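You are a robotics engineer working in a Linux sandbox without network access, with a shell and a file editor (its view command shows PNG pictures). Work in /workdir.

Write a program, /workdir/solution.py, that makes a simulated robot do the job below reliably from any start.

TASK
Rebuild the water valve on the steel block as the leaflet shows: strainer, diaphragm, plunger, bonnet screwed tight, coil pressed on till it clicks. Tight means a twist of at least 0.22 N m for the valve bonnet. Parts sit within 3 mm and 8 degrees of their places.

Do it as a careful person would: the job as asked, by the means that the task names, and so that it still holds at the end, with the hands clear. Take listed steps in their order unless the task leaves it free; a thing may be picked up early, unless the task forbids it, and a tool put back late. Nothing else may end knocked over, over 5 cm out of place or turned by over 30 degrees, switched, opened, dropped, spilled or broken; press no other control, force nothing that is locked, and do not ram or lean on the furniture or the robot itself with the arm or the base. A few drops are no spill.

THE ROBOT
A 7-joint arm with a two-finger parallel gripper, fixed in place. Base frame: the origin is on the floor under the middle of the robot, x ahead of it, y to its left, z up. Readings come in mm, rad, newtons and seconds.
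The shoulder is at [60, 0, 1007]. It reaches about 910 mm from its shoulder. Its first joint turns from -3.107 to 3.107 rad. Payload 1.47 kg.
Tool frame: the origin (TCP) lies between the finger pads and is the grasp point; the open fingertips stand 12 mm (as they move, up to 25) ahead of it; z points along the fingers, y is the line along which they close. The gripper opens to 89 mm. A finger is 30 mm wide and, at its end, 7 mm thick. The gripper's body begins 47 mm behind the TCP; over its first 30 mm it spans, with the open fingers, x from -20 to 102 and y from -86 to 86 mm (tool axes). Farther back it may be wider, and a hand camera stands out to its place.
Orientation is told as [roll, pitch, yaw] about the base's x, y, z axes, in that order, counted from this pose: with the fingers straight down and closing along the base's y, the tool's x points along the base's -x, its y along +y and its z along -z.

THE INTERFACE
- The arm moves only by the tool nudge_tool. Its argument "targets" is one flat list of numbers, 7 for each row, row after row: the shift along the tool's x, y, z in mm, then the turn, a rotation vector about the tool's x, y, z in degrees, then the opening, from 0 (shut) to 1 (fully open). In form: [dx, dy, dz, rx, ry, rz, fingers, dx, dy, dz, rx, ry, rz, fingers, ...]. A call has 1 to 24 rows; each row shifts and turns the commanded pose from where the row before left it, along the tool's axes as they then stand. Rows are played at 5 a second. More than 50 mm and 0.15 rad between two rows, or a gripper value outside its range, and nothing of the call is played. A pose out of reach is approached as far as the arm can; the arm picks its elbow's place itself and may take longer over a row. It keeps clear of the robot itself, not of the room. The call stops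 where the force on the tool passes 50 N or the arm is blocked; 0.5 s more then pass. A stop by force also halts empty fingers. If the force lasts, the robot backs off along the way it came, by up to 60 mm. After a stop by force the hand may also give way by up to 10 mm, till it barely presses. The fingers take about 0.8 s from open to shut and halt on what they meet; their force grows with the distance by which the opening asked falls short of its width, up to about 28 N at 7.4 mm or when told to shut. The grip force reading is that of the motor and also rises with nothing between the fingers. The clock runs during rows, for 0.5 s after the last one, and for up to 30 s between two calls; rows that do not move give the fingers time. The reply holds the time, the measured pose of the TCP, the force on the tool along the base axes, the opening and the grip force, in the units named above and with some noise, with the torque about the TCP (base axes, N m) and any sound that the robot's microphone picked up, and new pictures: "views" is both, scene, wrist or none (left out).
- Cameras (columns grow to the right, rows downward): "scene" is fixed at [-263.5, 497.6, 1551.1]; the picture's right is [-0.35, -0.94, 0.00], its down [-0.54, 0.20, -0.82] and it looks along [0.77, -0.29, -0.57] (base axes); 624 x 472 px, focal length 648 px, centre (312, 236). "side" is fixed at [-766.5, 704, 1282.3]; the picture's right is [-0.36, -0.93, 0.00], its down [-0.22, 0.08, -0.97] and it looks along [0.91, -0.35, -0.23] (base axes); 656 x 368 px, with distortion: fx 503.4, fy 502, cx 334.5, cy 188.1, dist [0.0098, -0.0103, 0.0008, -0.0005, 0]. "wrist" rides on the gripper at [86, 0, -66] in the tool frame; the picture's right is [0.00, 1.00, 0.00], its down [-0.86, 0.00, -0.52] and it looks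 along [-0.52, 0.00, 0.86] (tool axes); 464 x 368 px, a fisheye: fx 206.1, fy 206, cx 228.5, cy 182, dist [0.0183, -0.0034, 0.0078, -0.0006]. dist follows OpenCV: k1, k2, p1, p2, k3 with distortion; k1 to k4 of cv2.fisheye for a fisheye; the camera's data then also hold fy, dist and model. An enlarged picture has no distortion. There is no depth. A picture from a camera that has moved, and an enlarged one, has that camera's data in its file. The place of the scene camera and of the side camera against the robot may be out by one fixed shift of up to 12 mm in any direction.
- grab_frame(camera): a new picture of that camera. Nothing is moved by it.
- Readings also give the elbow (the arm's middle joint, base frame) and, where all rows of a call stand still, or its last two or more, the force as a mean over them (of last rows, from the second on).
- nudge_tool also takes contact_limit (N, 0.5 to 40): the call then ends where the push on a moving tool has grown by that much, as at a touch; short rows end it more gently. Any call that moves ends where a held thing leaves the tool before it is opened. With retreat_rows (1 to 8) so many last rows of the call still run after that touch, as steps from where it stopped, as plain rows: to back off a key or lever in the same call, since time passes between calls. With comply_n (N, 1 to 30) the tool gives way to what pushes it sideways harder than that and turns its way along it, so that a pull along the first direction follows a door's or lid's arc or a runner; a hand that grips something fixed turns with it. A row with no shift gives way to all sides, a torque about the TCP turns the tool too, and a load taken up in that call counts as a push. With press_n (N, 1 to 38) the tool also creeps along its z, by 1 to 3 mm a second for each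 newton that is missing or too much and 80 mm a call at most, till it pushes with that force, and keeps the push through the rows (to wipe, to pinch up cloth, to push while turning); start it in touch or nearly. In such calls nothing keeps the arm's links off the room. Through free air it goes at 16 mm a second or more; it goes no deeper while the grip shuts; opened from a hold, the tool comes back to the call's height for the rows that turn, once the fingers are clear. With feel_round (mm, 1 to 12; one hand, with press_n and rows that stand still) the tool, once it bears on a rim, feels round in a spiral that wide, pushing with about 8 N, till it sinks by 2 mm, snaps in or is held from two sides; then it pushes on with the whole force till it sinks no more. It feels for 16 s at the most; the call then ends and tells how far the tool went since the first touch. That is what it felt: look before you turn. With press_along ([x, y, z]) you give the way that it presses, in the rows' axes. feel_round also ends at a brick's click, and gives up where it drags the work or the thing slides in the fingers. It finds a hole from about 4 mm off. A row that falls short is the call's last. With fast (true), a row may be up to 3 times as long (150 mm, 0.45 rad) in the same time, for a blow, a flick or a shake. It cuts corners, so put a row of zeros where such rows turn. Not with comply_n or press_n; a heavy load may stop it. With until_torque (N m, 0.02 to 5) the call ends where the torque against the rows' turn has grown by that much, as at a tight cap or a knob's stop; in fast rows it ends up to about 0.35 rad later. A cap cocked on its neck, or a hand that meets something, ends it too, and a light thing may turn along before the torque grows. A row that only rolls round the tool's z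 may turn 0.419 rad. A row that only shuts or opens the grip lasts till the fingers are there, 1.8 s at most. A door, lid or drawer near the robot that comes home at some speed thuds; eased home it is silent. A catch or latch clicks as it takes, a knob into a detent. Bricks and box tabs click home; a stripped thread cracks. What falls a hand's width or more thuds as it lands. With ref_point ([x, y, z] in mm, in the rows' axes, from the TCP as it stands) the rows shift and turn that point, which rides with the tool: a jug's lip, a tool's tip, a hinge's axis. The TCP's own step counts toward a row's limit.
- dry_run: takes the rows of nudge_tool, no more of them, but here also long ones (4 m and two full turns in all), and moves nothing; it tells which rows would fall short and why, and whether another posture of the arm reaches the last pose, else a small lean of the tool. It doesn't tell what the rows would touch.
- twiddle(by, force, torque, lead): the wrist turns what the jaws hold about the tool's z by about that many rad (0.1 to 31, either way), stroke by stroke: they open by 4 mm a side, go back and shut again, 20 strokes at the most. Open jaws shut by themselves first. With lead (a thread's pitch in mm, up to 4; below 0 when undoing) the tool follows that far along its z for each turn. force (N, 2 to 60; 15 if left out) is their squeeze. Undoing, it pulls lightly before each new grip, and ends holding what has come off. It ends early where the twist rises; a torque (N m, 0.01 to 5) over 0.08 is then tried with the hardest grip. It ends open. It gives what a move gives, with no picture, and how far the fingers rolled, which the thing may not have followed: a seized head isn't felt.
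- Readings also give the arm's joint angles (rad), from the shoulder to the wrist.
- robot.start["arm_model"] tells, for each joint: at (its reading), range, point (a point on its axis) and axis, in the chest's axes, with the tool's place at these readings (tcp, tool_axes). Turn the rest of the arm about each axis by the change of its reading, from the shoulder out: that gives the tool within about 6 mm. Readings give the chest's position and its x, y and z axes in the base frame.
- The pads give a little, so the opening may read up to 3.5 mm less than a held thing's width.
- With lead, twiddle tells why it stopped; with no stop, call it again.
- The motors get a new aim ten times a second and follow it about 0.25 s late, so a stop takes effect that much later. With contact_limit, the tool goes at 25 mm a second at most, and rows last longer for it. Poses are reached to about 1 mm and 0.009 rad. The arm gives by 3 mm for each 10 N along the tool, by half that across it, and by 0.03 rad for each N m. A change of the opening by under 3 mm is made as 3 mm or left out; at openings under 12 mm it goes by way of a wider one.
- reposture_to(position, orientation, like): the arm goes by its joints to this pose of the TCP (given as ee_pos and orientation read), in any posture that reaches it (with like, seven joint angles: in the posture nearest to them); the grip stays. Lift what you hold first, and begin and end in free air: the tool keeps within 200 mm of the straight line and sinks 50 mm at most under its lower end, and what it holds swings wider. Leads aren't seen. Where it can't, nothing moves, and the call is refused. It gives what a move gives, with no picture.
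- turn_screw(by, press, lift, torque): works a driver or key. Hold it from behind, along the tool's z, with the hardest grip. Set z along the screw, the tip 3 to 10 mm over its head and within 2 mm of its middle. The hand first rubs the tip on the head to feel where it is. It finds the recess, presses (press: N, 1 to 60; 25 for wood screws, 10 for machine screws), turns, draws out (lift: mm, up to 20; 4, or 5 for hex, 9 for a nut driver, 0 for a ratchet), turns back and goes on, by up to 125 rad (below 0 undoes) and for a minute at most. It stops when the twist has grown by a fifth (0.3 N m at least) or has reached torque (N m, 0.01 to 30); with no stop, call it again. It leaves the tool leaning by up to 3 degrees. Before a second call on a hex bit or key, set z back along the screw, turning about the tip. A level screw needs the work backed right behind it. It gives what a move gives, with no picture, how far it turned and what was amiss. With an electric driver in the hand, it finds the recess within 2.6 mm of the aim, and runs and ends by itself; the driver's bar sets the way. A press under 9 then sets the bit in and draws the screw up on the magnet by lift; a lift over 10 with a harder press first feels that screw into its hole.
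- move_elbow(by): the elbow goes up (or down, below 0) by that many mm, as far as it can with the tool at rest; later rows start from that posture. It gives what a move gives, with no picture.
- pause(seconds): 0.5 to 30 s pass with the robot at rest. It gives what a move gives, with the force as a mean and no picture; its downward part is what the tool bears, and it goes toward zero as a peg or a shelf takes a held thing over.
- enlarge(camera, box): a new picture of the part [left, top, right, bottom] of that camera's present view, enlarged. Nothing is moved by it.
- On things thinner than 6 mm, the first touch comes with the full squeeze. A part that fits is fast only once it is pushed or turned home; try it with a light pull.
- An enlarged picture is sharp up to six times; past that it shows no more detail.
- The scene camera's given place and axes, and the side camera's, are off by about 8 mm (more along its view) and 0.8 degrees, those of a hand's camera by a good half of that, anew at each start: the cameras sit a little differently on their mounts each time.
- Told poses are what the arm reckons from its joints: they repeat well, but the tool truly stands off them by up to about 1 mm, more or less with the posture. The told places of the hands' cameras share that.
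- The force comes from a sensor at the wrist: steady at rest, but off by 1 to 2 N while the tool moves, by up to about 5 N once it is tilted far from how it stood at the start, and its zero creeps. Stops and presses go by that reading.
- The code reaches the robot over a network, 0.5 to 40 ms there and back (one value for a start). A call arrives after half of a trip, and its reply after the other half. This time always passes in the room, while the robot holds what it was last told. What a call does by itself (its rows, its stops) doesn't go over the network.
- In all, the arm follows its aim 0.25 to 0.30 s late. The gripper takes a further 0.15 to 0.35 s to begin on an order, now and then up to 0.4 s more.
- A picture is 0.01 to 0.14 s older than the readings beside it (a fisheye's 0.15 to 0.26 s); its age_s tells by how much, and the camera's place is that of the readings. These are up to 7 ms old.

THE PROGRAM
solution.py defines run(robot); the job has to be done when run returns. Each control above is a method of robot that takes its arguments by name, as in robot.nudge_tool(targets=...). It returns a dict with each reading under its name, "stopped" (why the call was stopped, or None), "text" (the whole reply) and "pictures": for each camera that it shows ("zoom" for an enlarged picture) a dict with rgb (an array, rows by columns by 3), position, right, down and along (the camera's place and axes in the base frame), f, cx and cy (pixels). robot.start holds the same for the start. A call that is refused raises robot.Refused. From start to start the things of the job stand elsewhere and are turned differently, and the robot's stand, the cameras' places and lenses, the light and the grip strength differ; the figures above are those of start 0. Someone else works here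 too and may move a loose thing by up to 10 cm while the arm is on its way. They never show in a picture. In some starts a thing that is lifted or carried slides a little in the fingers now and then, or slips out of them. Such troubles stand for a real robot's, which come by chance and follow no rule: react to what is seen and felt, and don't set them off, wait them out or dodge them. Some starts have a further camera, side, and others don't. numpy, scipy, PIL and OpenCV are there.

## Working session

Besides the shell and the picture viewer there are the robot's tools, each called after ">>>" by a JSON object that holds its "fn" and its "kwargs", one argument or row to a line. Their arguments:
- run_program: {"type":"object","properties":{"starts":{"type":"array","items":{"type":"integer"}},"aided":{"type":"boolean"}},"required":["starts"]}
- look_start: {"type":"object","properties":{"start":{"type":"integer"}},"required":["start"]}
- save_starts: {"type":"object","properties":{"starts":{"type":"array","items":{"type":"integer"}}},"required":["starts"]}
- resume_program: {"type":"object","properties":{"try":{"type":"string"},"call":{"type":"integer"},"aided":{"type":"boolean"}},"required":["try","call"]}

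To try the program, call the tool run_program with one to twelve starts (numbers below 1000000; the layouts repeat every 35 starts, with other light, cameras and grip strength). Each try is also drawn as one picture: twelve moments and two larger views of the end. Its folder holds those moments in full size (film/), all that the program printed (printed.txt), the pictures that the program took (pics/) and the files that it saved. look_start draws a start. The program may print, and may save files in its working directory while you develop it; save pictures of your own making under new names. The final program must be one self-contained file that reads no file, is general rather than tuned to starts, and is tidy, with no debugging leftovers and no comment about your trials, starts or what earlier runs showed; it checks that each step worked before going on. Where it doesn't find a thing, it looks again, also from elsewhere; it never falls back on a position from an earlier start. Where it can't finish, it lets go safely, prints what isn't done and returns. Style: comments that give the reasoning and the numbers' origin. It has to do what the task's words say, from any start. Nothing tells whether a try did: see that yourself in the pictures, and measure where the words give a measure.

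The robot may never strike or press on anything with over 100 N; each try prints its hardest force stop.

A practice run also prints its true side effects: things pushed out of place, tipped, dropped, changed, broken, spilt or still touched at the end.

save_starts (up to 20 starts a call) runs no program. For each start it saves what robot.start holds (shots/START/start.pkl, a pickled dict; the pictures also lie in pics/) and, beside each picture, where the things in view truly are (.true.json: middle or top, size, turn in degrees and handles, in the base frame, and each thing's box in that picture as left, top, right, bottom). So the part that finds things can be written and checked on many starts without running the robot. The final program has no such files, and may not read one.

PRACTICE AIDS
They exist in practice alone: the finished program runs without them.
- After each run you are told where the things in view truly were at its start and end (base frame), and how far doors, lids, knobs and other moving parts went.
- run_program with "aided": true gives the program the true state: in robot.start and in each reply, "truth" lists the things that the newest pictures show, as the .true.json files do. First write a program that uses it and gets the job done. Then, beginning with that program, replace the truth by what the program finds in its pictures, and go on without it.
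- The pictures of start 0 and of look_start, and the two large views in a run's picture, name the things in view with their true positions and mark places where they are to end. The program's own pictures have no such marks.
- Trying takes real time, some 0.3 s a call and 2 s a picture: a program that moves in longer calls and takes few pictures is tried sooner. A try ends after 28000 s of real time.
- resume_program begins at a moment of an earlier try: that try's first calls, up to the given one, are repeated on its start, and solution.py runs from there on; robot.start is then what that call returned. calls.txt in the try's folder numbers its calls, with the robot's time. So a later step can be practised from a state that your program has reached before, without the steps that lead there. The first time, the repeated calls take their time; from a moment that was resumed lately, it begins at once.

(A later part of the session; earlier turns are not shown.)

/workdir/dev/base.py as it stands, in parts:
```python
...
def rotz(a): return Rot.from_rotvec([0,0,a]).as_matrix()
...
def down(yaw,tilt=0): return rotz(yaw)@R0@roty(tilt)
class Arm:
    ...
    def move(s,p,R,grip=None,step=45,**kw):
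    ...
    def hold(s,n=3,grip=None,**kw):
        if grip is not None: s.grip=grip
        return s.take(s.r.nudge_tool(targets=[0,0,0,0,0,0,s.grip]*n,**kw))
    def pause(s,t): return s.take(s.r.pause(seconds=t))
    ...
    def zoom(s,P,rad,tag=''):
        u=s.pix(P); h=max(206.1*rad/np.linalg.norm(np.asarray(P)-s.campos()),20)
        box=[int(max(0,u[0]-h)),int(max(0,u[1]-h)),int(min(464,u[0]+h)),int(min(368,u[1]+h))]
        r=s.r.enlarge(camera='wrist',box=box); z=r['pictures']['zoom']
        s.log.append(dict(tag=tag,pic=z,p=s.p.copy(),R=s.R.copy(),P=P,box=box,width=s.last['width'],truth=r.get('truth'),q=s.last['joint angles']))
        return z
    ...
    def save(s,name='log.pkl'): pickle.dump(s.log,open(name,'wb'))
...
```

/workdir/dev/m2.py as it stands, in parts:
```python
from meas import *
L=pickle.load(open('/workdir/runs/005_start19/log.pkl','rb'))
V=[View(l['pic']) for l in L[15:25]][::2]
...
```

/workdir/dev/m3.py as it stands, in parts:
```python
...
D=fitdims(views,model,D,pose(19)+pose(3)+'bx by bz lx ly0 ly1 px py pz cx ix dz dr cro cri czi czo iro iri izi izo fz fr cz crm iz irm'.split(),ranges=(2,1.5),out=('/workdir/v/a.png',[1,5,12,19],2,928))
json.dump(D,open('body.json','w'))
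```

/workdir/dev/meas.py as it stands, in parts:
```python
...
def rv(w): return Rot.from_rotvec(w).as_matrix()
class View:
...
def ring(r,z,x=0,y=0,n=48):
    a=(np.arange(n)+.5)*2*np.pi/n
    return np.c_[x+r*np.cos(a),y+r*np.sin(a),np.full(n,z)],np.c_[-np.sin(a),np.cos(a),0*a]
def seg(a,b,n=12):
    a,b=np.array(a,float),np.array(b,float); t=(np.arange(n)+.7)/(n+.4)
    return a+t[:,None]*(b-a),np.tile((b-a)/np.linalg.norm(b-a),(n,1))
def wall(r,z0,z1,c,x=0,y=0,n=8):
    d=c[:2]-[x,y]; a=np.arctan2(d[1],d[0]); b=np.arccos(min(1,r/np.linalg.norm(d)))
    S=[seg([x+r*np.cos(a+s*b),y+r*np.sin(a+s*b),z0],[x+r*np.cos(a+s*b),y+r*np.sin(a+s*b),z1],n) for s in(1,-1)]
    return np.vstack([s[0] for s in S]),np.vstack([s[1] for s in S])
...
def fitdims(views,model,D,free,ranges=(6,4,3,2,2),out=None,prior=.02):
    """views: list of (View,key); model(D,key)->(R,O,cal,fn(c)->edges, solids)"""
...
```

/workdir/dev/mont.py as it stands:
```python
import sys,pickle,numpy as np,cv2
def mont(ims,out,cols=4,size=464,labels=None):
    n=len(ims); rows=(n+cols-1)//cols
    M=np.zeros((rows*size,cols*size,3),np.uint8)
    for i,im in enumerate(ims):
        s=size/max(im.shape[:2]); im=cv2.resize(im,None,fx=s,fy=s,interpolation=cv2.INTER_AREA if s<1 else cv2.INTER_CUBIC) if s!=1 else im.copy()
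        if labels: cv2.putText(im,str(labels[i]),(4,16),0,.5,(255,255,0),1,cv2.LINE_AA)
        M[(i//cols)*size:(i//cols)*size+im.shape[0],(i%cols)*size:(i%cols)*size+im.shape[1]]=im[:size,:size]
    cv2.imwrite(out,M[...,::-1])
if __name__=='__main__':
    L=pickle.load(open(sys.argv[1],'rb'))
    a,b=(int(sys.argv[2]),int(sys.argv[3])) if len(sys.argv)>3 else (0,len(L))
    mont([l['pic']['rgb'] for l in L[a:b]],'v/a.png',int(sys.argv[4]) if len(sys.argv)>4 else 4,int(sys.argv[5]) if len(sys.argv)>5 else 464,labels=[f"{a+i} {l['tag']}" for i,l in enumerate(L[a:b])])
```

View /workdir/v/a.png

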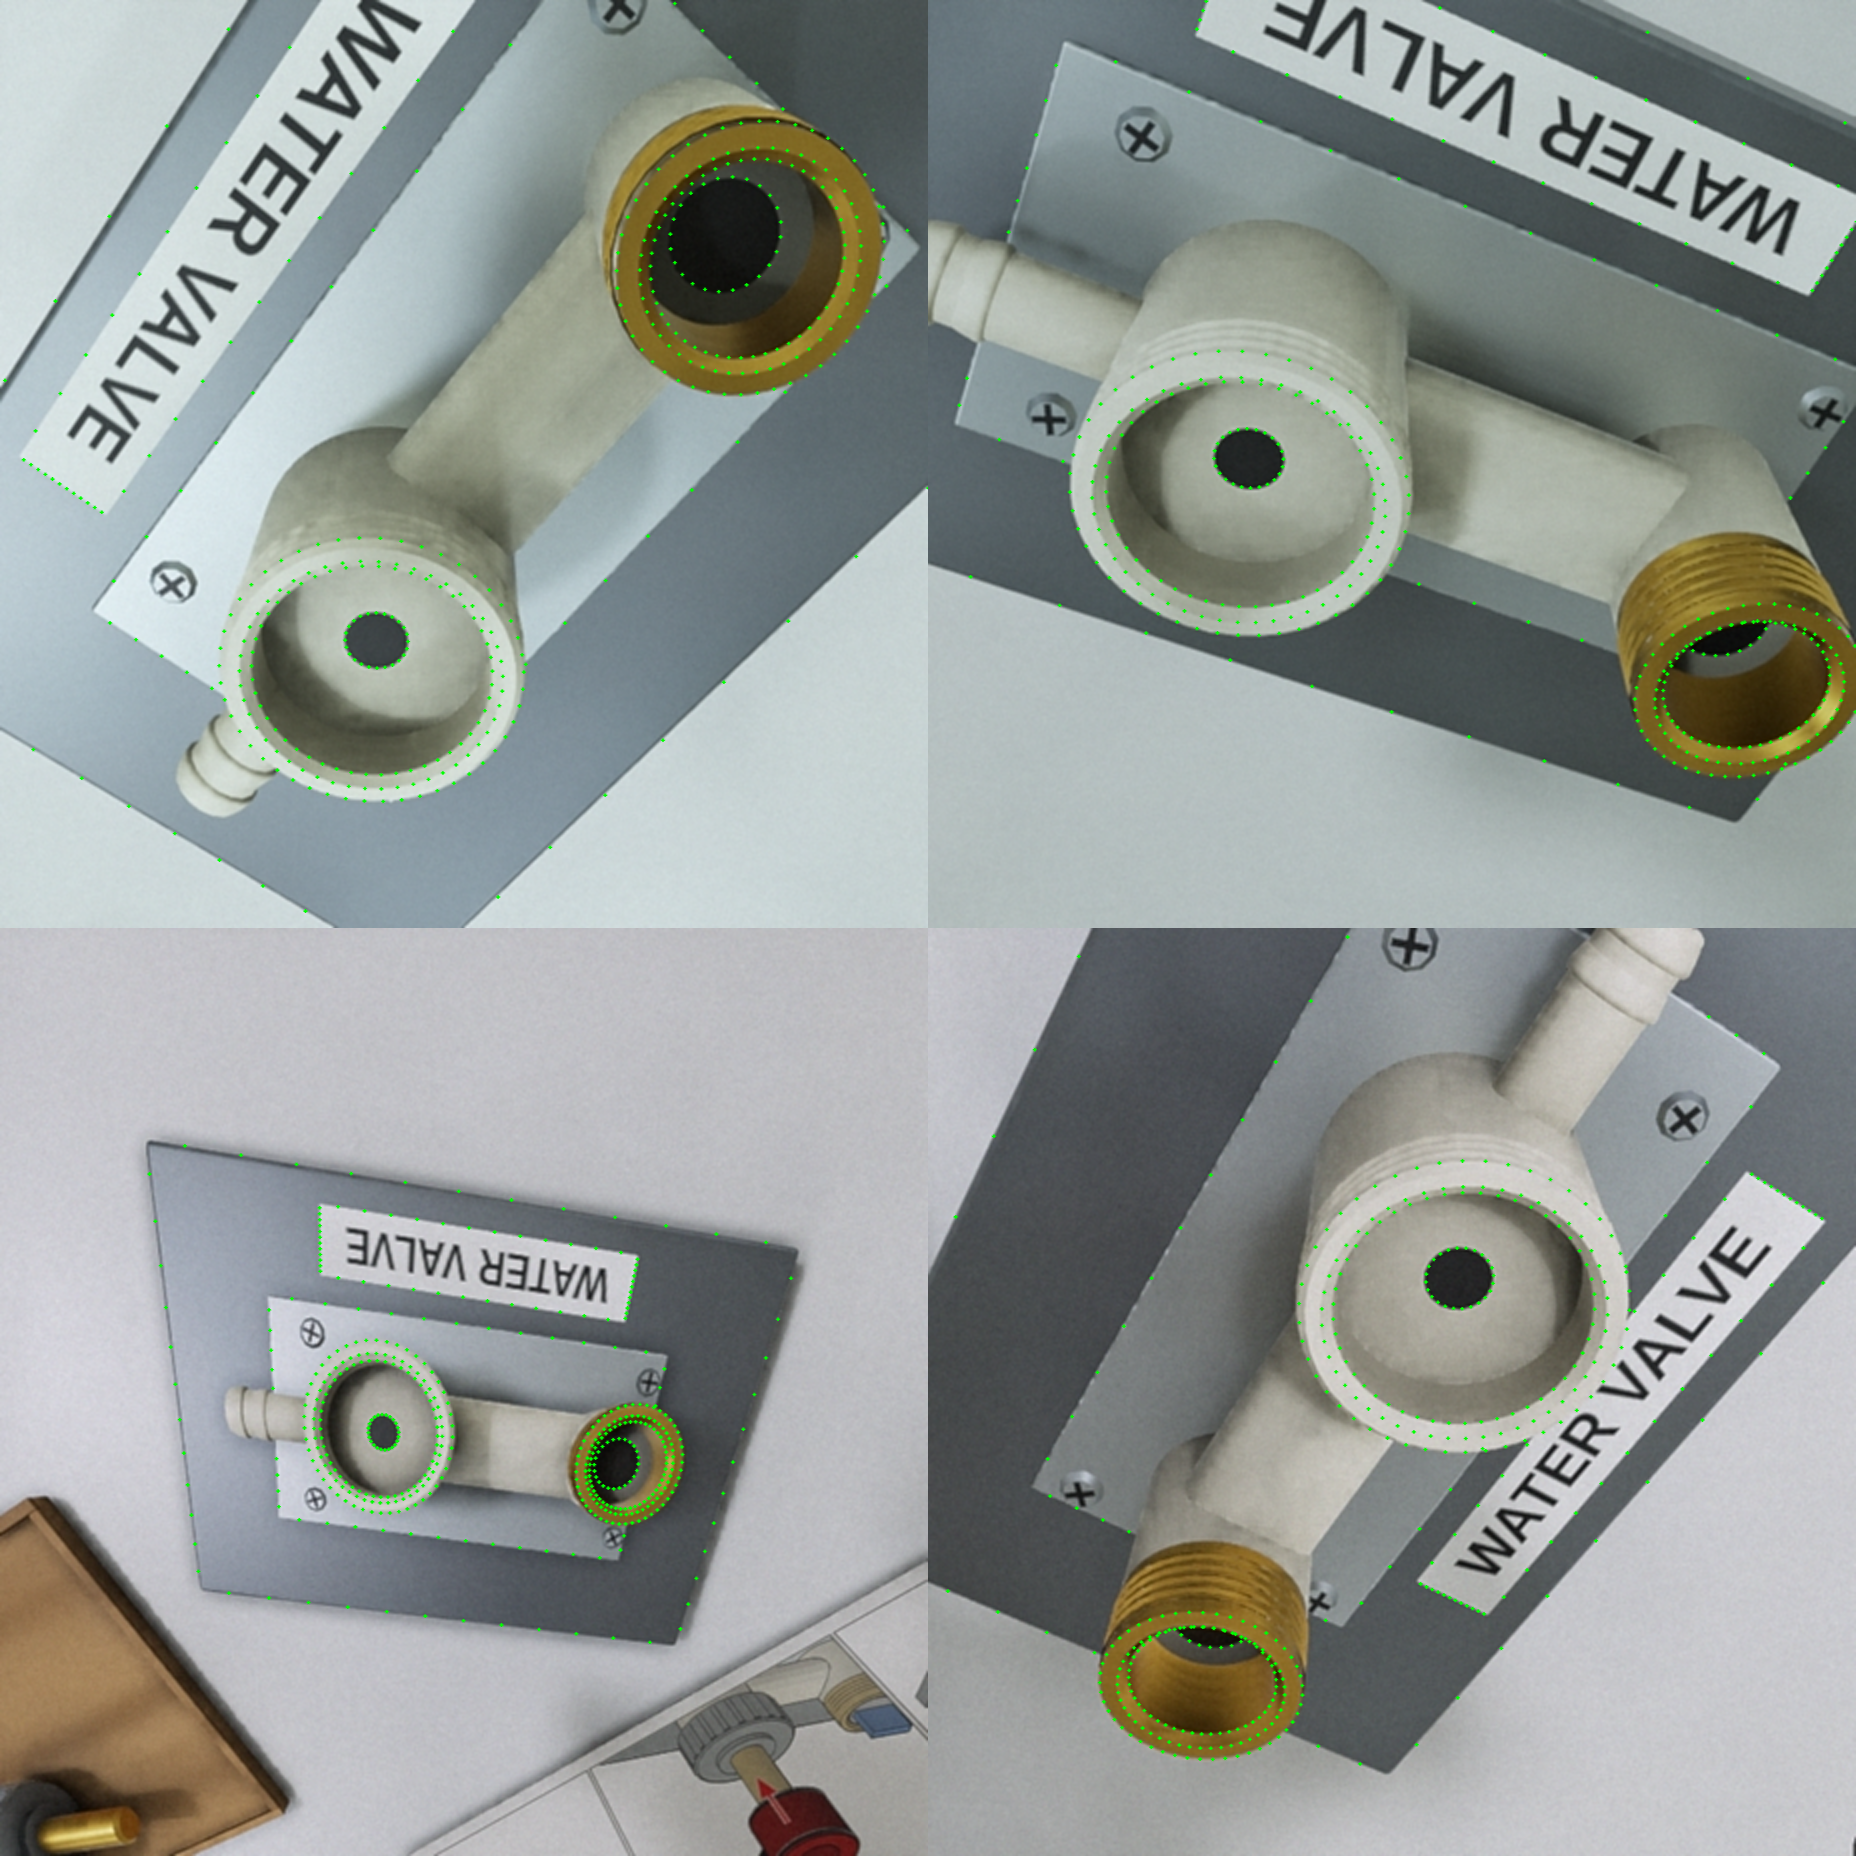

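```bash
cd /workdir/dev; cat > m4.py <<'E'
from meas import *
import json
B=json.load(open('body.json'))
L=pickle.load(open(f'/workdir/runs/005_start19/log.pkl','rb'))
cal=np.array([B[f'c{i}_19'] for i in range(6)])
def box_edges(lo,hi,n=6):
    S=[]
    for ax in range(3):
        o=[i for i in range(3) if i!=ax]
        for u in (lo,hi):
            for w in (lo,hi):
                a=np.zeros(3);a[o[0]]=u[o[0]];a[o[1]]=w[o[1]];b=a.copy();a[ax]=lo[ax];b[ax]=hi[ax];S.append(seg(a,b,n))
    return np.vstack([s[0] for s in S]),np.vstack([s[1] for s in S])
def run(name,idx,D,edges,sol,stages):
    views=[(View(L[i]['pic']),0) for i in idx]
    def model(D,k): return rv([0,0,np.radians(D['a'])]),np.array([D['x'],D['y'],758]),cal,(lambda c:edges(D,c)),sol
    print(name)
    for free,rng in stages: D=fitdims(views,model,D,free.split(),ranges=rng,out=(f'/workdir/v/{name}.png',[0,1,2],3,640),prior=.05)
run('dia',[1,6,11],dict(x=444,y=188,a=0,r0=14,z0=3,r1=8,z1=3,z2=20,r2=5.4,z3=19,r3=6.4,z4=10),
 lambda D,c:dict(disc=ring(D['r0'],D['z0']),foot=ring(D['r1'],D['z1']),top=ring(D['r1'],D['z2']),bore=ring(D['r2'],D['z3']),ch=ring(D['r3'],D['z2']),wall=wall(D['r1'],4,19,c),floor=ring(D['r2'],D['z4'])),
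 [('t',0,0,0,14,0,3),('t',0,0,5.4,8,0,19),('t',0,0,6.4,8,0,20)],[('x y',(12,8,5)),('x y r0 z0 r1 z1 z2 r2 z3 z4',(10,8,5)),('x y r0 z0 r1 z1 z2 r2 z3 r3 z4',(4,3,2))])
run('plu',[2,7,12],dict(x=400,y=194,a=0,r0=5,z0=27,r1=4,z1=28,g0=13,g1=14.5),
 lambda D,c:dict(top=ring(D['r1'],D['z1']),ch=ring(D['r0'],D['z0']),wall=wall(D['r0'],1,26,c),g0=ring(D['r0'],D['g0']),g1=ring(D['r0'],D['g1'])),
 [('t',0,0,0,5,0,27),('t',0,0,0,4,0,28)],[('x y',(12,8,5)),('x y r0 z0 r1 z1 g0 g1',(10,6,4,3,2))])
run('bon',[3,8,13],dict(x=492,y=129,a=0,r0=22.5,z0=18,r1=12,z1=22,r2=7,z2=54.5,r3=5.5,z3=56,zb=0),
 lambda D,c:dict(cap=ring(D['r0'],D['z0']),bot=ring(D['r0'],D['zb']),boss=ring(D['r1'],D['z1']),bossf=ring(D['r1'],D['z0']),foot=ring(D['r2'],D['z1']),wall=wall(D['r2'],23,54,c),ch=ring(D['r2'],D['z2']),top=ring(D['r3'],D['z3'])),
 [('t',0,0,0,22.5,0,18),('t',0,0,0,12,0,22),('t',0,0,0,7,0,54.5)],[('x y',(12,8,5)),('x y r0 z0 r1 z1 r2 z2 r3 z3 zb',(12,10,8,6,4,3,2))])
run('coil',[4,9,14],dict(x=407,y=123,a=-177,r0=16,z0=27.3,r1=7.5,z1=28,g0=25,g1=26.5,g2=2,tx=9,ty=22,tz0=12,tz1=26),
 lambda D,c:dict(top=ring(D['r0'],D['z0']),bore=ring(D['r1'],D['z1']),wall=wall(D['r0'],3,24,c),g0=ring(D['r0'],D['g0']),g2=ring(D['r0'],D['g2']),term=box_edges((-D['tx'],13,D['tz0']),(D['tx'],D['ty'],D['tz1']))),
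 [('t',0,0,7.5,16,0,28),('b',(-9,13,12),(9,22,26))],[('x y',(12,8,5)),('x y r0 z0 r1 z1 g0 g2 tx ty tz0 tz1',(12,10,8,6,4,3,2))])
run('str',[0,5,10],dict(x=505,y=192,a=-177,r0=9,z0=13,z1=10.5,z2=2.5,z3=1,tx=7,ty=2,tz=27),
 lambda D,c:dict(top=ring(D['r0'],D['z0']),b1=ring(D['r0'],D['z1']),b2=ring(D['r0'],D['z2']),b3=ring(D['r0'],D['z3']),tab=box_edges((-D['tx'],-D['ty'],D['z0']),(D['tx'],D['ty'],D['tz']))),
 [('t',0,0,0,9,0,12),('b',(-7,-2,12),(7,2,27))],[('x y',(12,8,5)),('x y r0 z0 z1 z2 z3 tx ty tz',(12,10,8,6,4,3,2))])
cv2.imwrite('/workdir/v/a.png',np.vstack([cv2.imread(f'/workdir/v/{n}.png') for n in('dia','plu','bon')]))
cv2.imwrite('/workdir/v/b.png',np.vstack([cv2.imread(f'/workdir/v/{n}.png') for n in('coil','str')]))
E
python3 m4.py | grep -v '^   '
```

```text
dia
x:443.09  y:188.09
x:443.08  y:188.11  r0:14.06  z0:1.97  r1:8.04  z1:4.06  z2:20.08  r2:5.54  z3:18.79  z4:10.17
x:443.04  y:188.16  r0:13.77  z0:1.19  r1:8.03  z1:4.17  z2:20.13  r2:5.54  z3:18.89  r3:6.76  z4:10.17
plu
x:399.79  y:193.64
x:399.69  y:193.68  r0:4.99  z0:26.77  r1:3.78  z1:27.99  g0:12.76  g1:14.37
bon
x:491.75  y:129.05
x:491.70  y:128.80  r0:23.00  z0:19.12  r1:13.00  z1:23.07  r2:7.47  z2:54.46  r3:5.87  z3:56.07  zb:0.03
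coil
x:406.74  y:125.45
x:406.67  y:125.87  r0:16.04  z0:26.85  r1:8.04  z1:27.83  g0:24.88  g2:2.50  tx:7.73  ty:22.51  tz0:8.61  tz1:26.25
str
x:504.92  y:191.66
x:504.95  y:191.64  r0:9.11  z0:12.91  z1:10.71  z2:2.79  z3:1.15  tx:7.39  ty:1.95  tz:26.39
```

View /workdir/v/a.png

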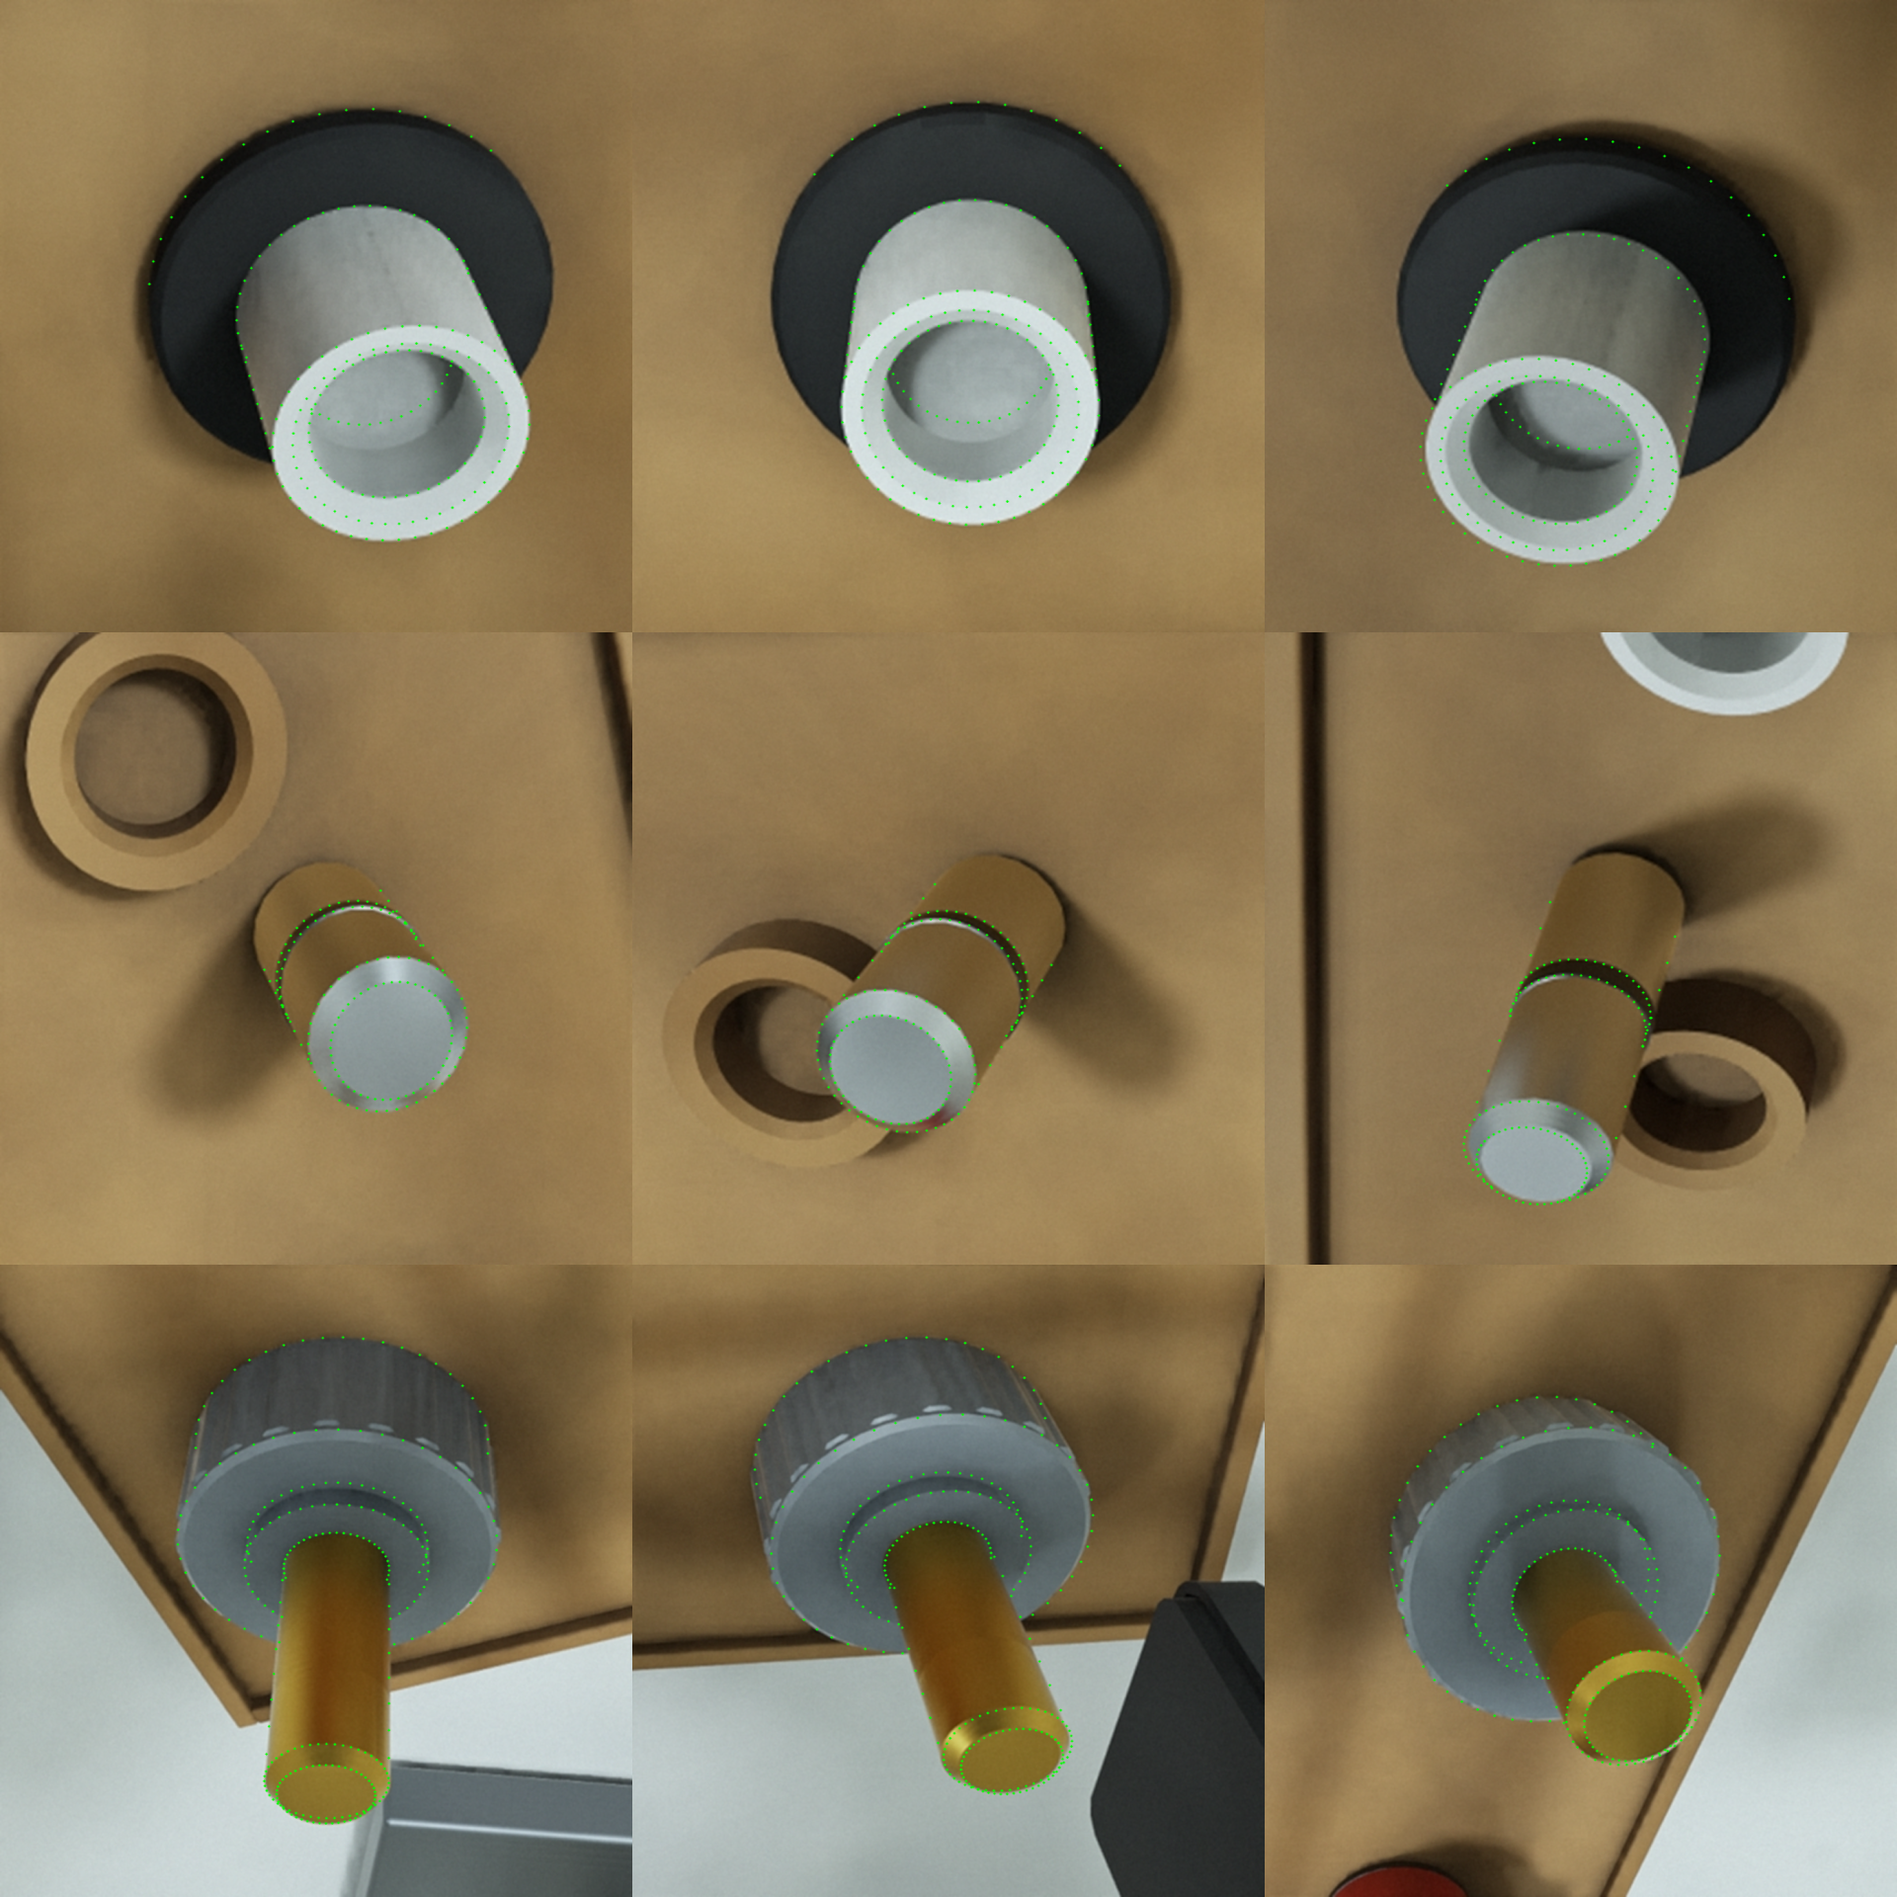

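View /workdir/v/b.png

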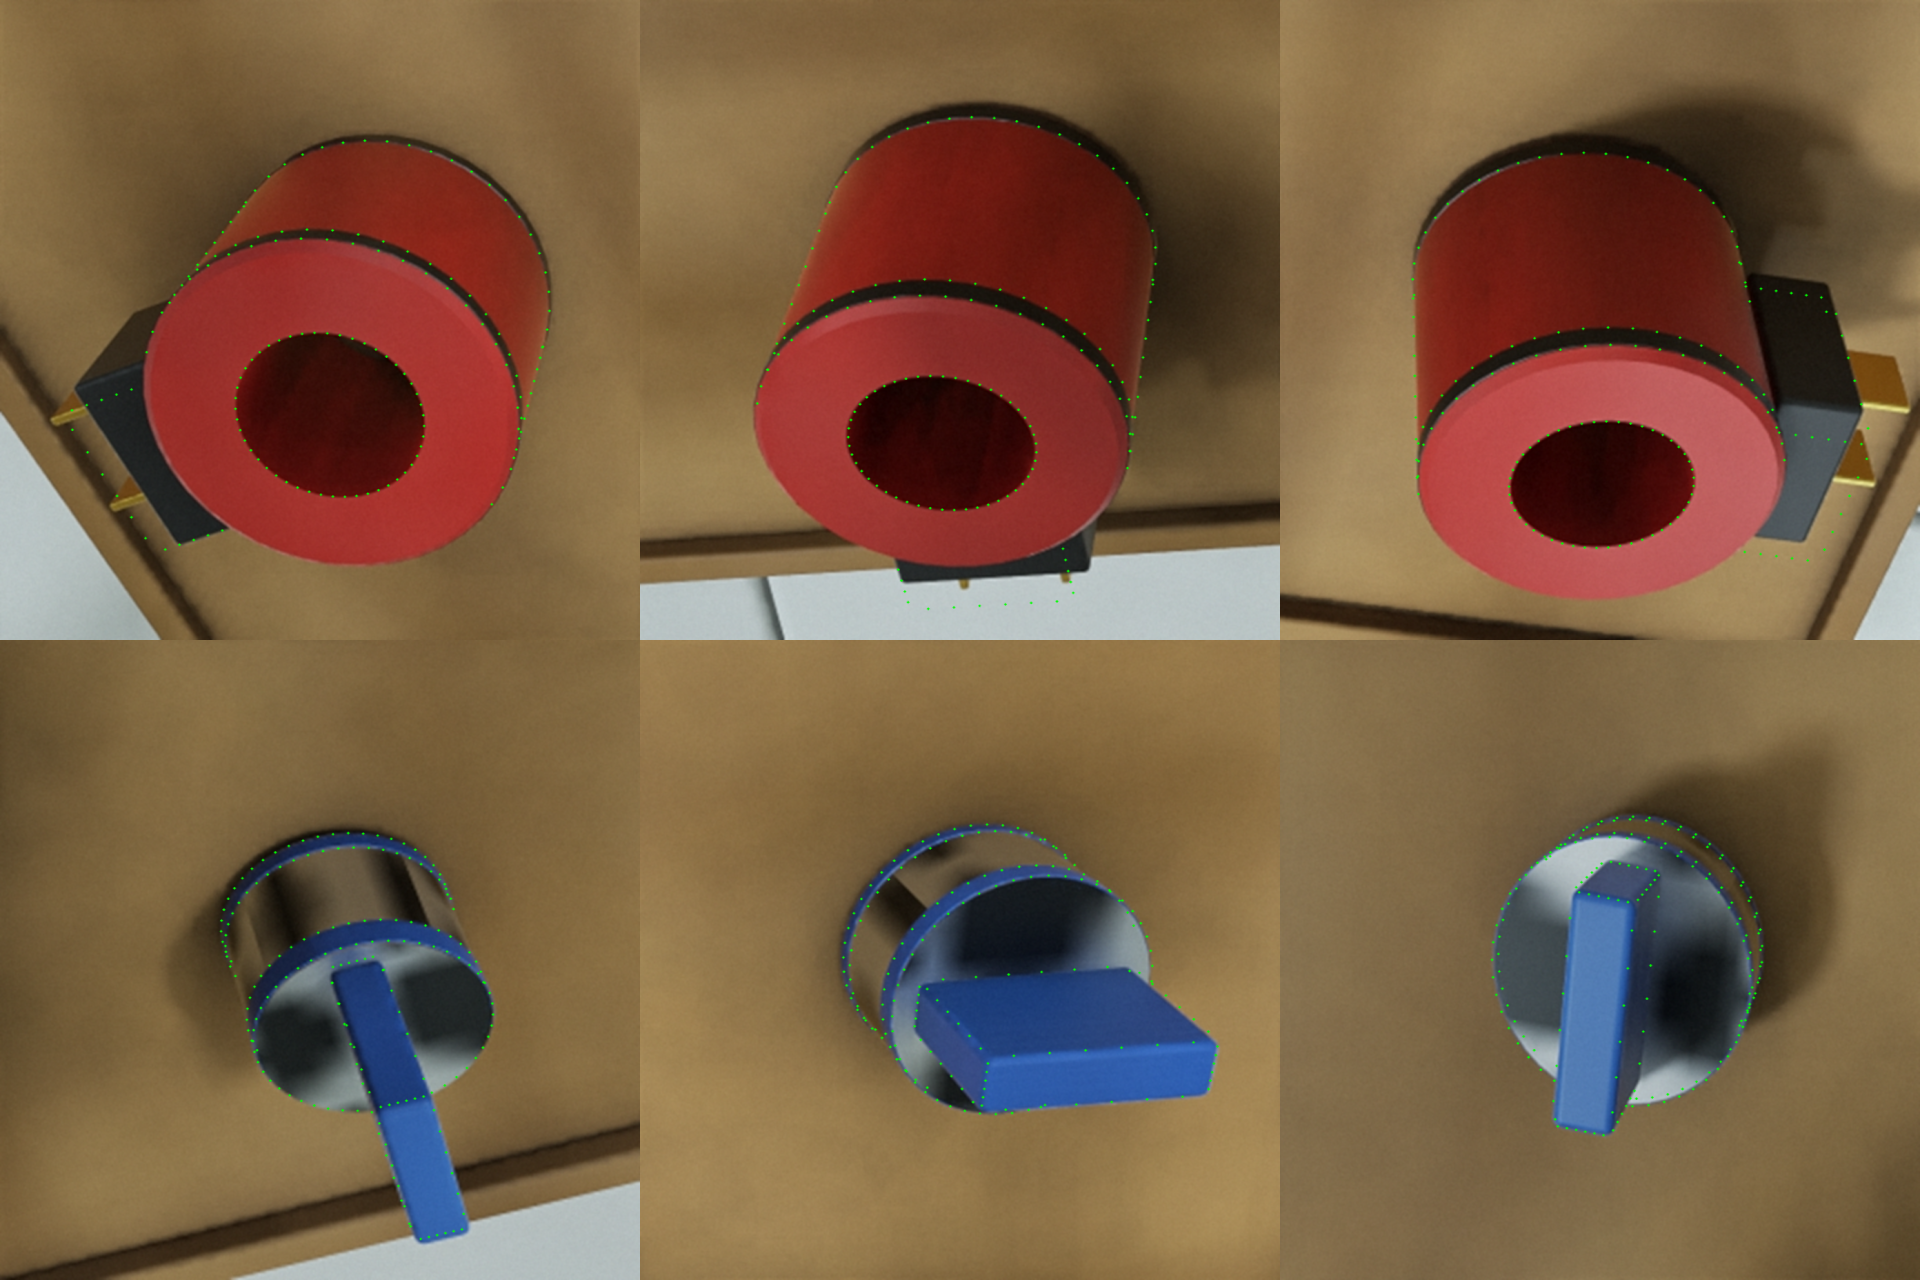

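```bash
cd /workdir; cat dev/base.py > solution.py; cat >> solution.py <<'E'
def tip(w): return np.sqrt(55**2-(w/2-8.9)**2)-30.04
def run(robot):
  a=Arm(robot)
  try:
    def show(tag,r): print(tag,'|',' ; '.join(l for l in r['text'].split('\n') if not l.startswith(('chest','elbow','joint'))))
    def go(p,yaw,grip=None,fine=False):
        R=down(np.radians(yaw)); p=np.array(p,float); a.move(p,R,grip)
        if fine:
            for i in range(3):
                a.pause(.5); e=p-a.p; w=Rot.from_matrix(R@a.R.T).as_rotvec()
                print('   err',e.round(2),np.degrees(w).round(2))
                if np.abs(e[:2]).max()<.25 or i==2: break
                a.move(a.cp+e,Rot.from_rotvec(w).as_matrix()@a.cR)
    def dz(d,step=45,**kw): return a.move(a.cp+[0,0,d],a.cR,step=step,**kw)
    def inhand(tag): a.pause(.5); a.zoom(a.p+a.R@[0,0,22],42,tag)
    Rb=rotz(np.radians(155.08)); O=np.array([679.98,121.87,750]); CH=O+Rb@[20,0,0]; IN=O+Rb@[-42,0,0]
    go([560,290,850],-10); a.pause(.5)
    for g in (1,.5,.2):
        a.hold(1,g); a.pause(.5); w=a.last['width']
        for s in (-1,1): a.zoom(a.p+a.R@[5,s*(w/2+4),0],32,'finger')
    a.hold(1,.15); go([560,290,780],-10); a.pause(.5); show('touch',dz(-10,step=1,contact_limit=3)); show('p',a.pause(1)); dz(70)
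    # strainer
    go([504.95,191.64,850],3,.25); go([504.95,191.64,758+16+24.5],3,fine=True); a.zoom(a.p+a.R@[0,0,22],42,'pre')
    show('grip',a.hold(1,0)); dz(70); inhand('str')
    go([*IN[:2],870],-25); go([*IN[:2],806+4+16+24.5],-25,fine=True); inhand('str over')
    show('ins',dz(-20,step=2,contact_limit=5)); show('p',a.pause(.5)); inhand('str in')
    show('press',a.hold(5,press_n=12)); a.cp=a.p.copy(); inhand('str pressed')
    show('open',a.hold(1,.25)); dz(50); a.pause(.5); a.zoom(IN+[0,0,56],30,'str done')
    # diaphragm
    go([443.04,188.16,870],-25,.4); go([443.04,188.16,758+12+25],-25,fine=True)
    show('grip',a.hold(1,0)); dz(70); inhand('dia')
    go([*CH[:2],870],-25); go([*CH[:2],804+4+12+25],-25,fine=True); inhand('dia over')
    show('ins',dz(-16,step=2,contact_limit=5)); show('p',a.pause(.5)); inhand('dia in')
    show('press',a.hold(5,press_n=10)); a.cp=a.p.copy()
    show('open',a.hold(1,.35)); dz(50); a.pause(.5); a.zoom(CH+[0,0,56],30,'dia done')
    # plunger
    go([399.69,193.68,870],-25,.3); go([399.69,193.68,758+13+24.8],-25,fine=True)
    show('grip',a.hold(1,0)); dz(80); inhand('plu')
    go([*CH[:2],880],-25); go([*CH[:2],814+4+13+24.8],-25,fine=True); inhand('plu over')
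    show('ins',dz(-15,step=2,contact_limit=5)); show('p',a.pause(.5)); inhand('plu in')
    show('press',a.hold(5,press_n=8)); a.cp=a.p.copy()
    show('open',a.hold(1,.3)); dz(50); a.pause(.5); a.zoom(CH+[0,0,66],30,'plu done')
    # bonnet
    go([491.7,128.8,890],-90,.72); go([491.7,128.8,758+5+23.1],-90,fine=True)
    show('grip',a.hold(1,0)); dz(100); inhand('bon')
    go([*CH[:2],890],-115); go([*CH[:2],834+4+5+23.1],-115,fine=True); inhand('bon over')
    show('ins',dz(-44,step=2,contact_limit=5)); show('p',a.pause(.5)); inhand('bon in')
    print('calls so far')
  finally: a.save()
E
```

```text
(no output)
```

>>> {"fn": "run_program", "kwargs": {
  "starts": [19],
  "aided": true
}}

```text
start 19: the program ran to its end; ended at 133 s after 130 calls; force stops 0; side effects: wv bonnet is still touched; picture: runs/006_start19/film.png
truly, at the start (base frame, mm): water valve body middle [680.0, 122.0, 778.0], turned 155.0 degrees; inlet strainer middle [505.0, 192.0, 771.0], turned -177.0 degrees; valve diaphragm middle [444.0, 188.0, 768.0], turned -177.0 degrees; valve plunger middle [400.0, 194.0, 772.0], turned 117.0 degrees; valve bonnet middle [492.0, 129.0, 786.0], turned -177.0 degrees; solenoid coil middle [407.0, 123.0, 772.0], turned -177.0 degrees; valve parts board middle [445.0, 154.0, 757.0], turned -177.0 degrees
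truly, at the end (base frame, mm): water valve body middle [680.0, 122.0, 778.0], turned 155.0 degrees; inlet strainer middle [719.0, 104.0, 805.0], turned 155.0 degrees; valve diaphragm middle [663.0, 130.0, 804.0], turned -174.0 degrees; valve plunger middle [663.0, 130.0, 821.0], turned 118.0 degrees; valve bonnet middle [662.0, 130.0, 829.0], turned 159.0 degrees; solenoid coil middle [407.0, 123.0, 772.0], turned -177.0 degrees; valve parts board middle [445.0, 154.0, 757.0], turned -177.0 degrees; water valve leaflet middle [657.0, -123.0, 883.0], turned 173.0 degrees; lower dishwasher rack middle [835.0, -100.0, 541.0], turned -90.0 degrees
7 ; finger_force: 0.1
   err [1.59 0.98 5.3 ] [ 0.26 -0.12 -0.02]
   err [-0.31 -0.42  0.9 ] [-0.46 -0.04  0.04]
   err [0.29 0.08 0.1 ] [ 0.26 -0.12 -0.02]
grip | t: 86.8 ; ee_pos: [399.4, 193.6, 795.7] ; orientation: [-0.005, 0.0, -0.436] ; wrist_force: [0.1, 0.0, 0.1] ; mean force: [0.06, 0.08, 0.11] ; ft_torque: [-0.02, 0.0, -0.01] ; width: 9.9 ; finger_force: 27.5
   err [ 0.94 -0.    6.6 ] [ 0.21 -0.1  -0.02]
   err [0.14 0.6  0.2 ] [ 0.21 -0.22 -0.02]
   err [-0.06 -0.2   0.7 ] [-0.44  0.01 -0.02]
ins | t: 99.4 ; ee_pos: [662.3, 130.5, 842.5] ; orientation: [0.009, 0.003, -0.436] ; wrist_force: [0.4, 0.0, 2.5] ; ft_torque: [-0.04, 0.01, -0.01] ; width: 9.9 ; finger_force: 27.8
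p | t: 100.5 ; ee_pos: [662.2, 130.6, 842.4] ; orientation: [0.009, 0.003, -0.436] ; wrist_force: [0.6, 0.2, 2.7] ; mean force: [0.5, 0.14, 2.7] ; ft_torque: [-0.04, 0.0, 0.0] ; width: 9.9 ; finger_force: 28.4
press | t: 103.1 ; ee_pos: [662.6, 130.7, 840.6] ; orientation: [0.009, 0.002, -0.436] ; wrist_force: [-1.4, -0.1, 6.7] ; mean force: [-1.21, -0.13, 5.82] ; ft_torque: [-0.06, 0.07, 0.01] ; width: 9.9 ; finger_force: 28.6
open | t: 105.1 ; ee_pos: [662.6, 130.6, 841.4] ; orientation: [0.007, 0.003, -0.436] ; wrist_force: [0.1, 0.1, 0.2] ; mean force: [0.08, -0.01, 0.84] ; ft_torque: [-0.02, 0.01, 0.0] ; width: 26.7 ; finger_force: 0.0
   err [1.  0.6 3.6] [ 0.   -0.11 -0.27]
   err [0.  0.  0.4] [-0.   -0.11  0.18]
grip | t: 115.8 ; ee_pos: [491.8, 128.8, 785.7] ; orientation: [-0.002, 0.0, -1.574] ; wrist_force: [-0.1, 0.0, 0.2] ; mean force: [0.07, 0.01, 0.2] ; ft_torque: [-0.02, 0.01, 0.0] ; width: 45.9 ; finger_force: 27.4
   err [ 0.74 -0.1   4.4 ] [ 0.14 -0.25 -0.01]
   err [-0.66  0.4   0.4 ] [-0.21  0.1  -0.01]
   err [-0.06 -0.6  -0.4 ] [ 0.06 -0.28 -0.01]
STOP stopped in row 20: the force on the tool changed by as much as was asked; the commanded pose now lies on the row's line, as far along as the tool got
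ins | t: 130.6 ; ee_pos: [661.9, 130.4, 829.2] ; orientation: [-0.004, -0.003, -2.007] ; wrist_force: [0.0, 0.1, 0.4] ; ft_torque: [0.01, 0.01, 0.01] ; width: 45.9 ; finger_force: 27.5 ; stopped in row 20: the force on the tool changed by as much as was asked; the commanded pose now lies on the row's line, as far along as the tool got
p | t: 131.6 ; ee_pos: [661.9, 130.4, 829.2] ; orientation: [-0.004, -0.003, -2.007] ; wrist_force: [0.1, 0.1, 0.1] ; mean force: [0.15, 0.09, 0.24] ; ft_torque: [0.0, 0.02, 0.0] ; width: 45.9 ; finger_force: 27.9
calls so far
```

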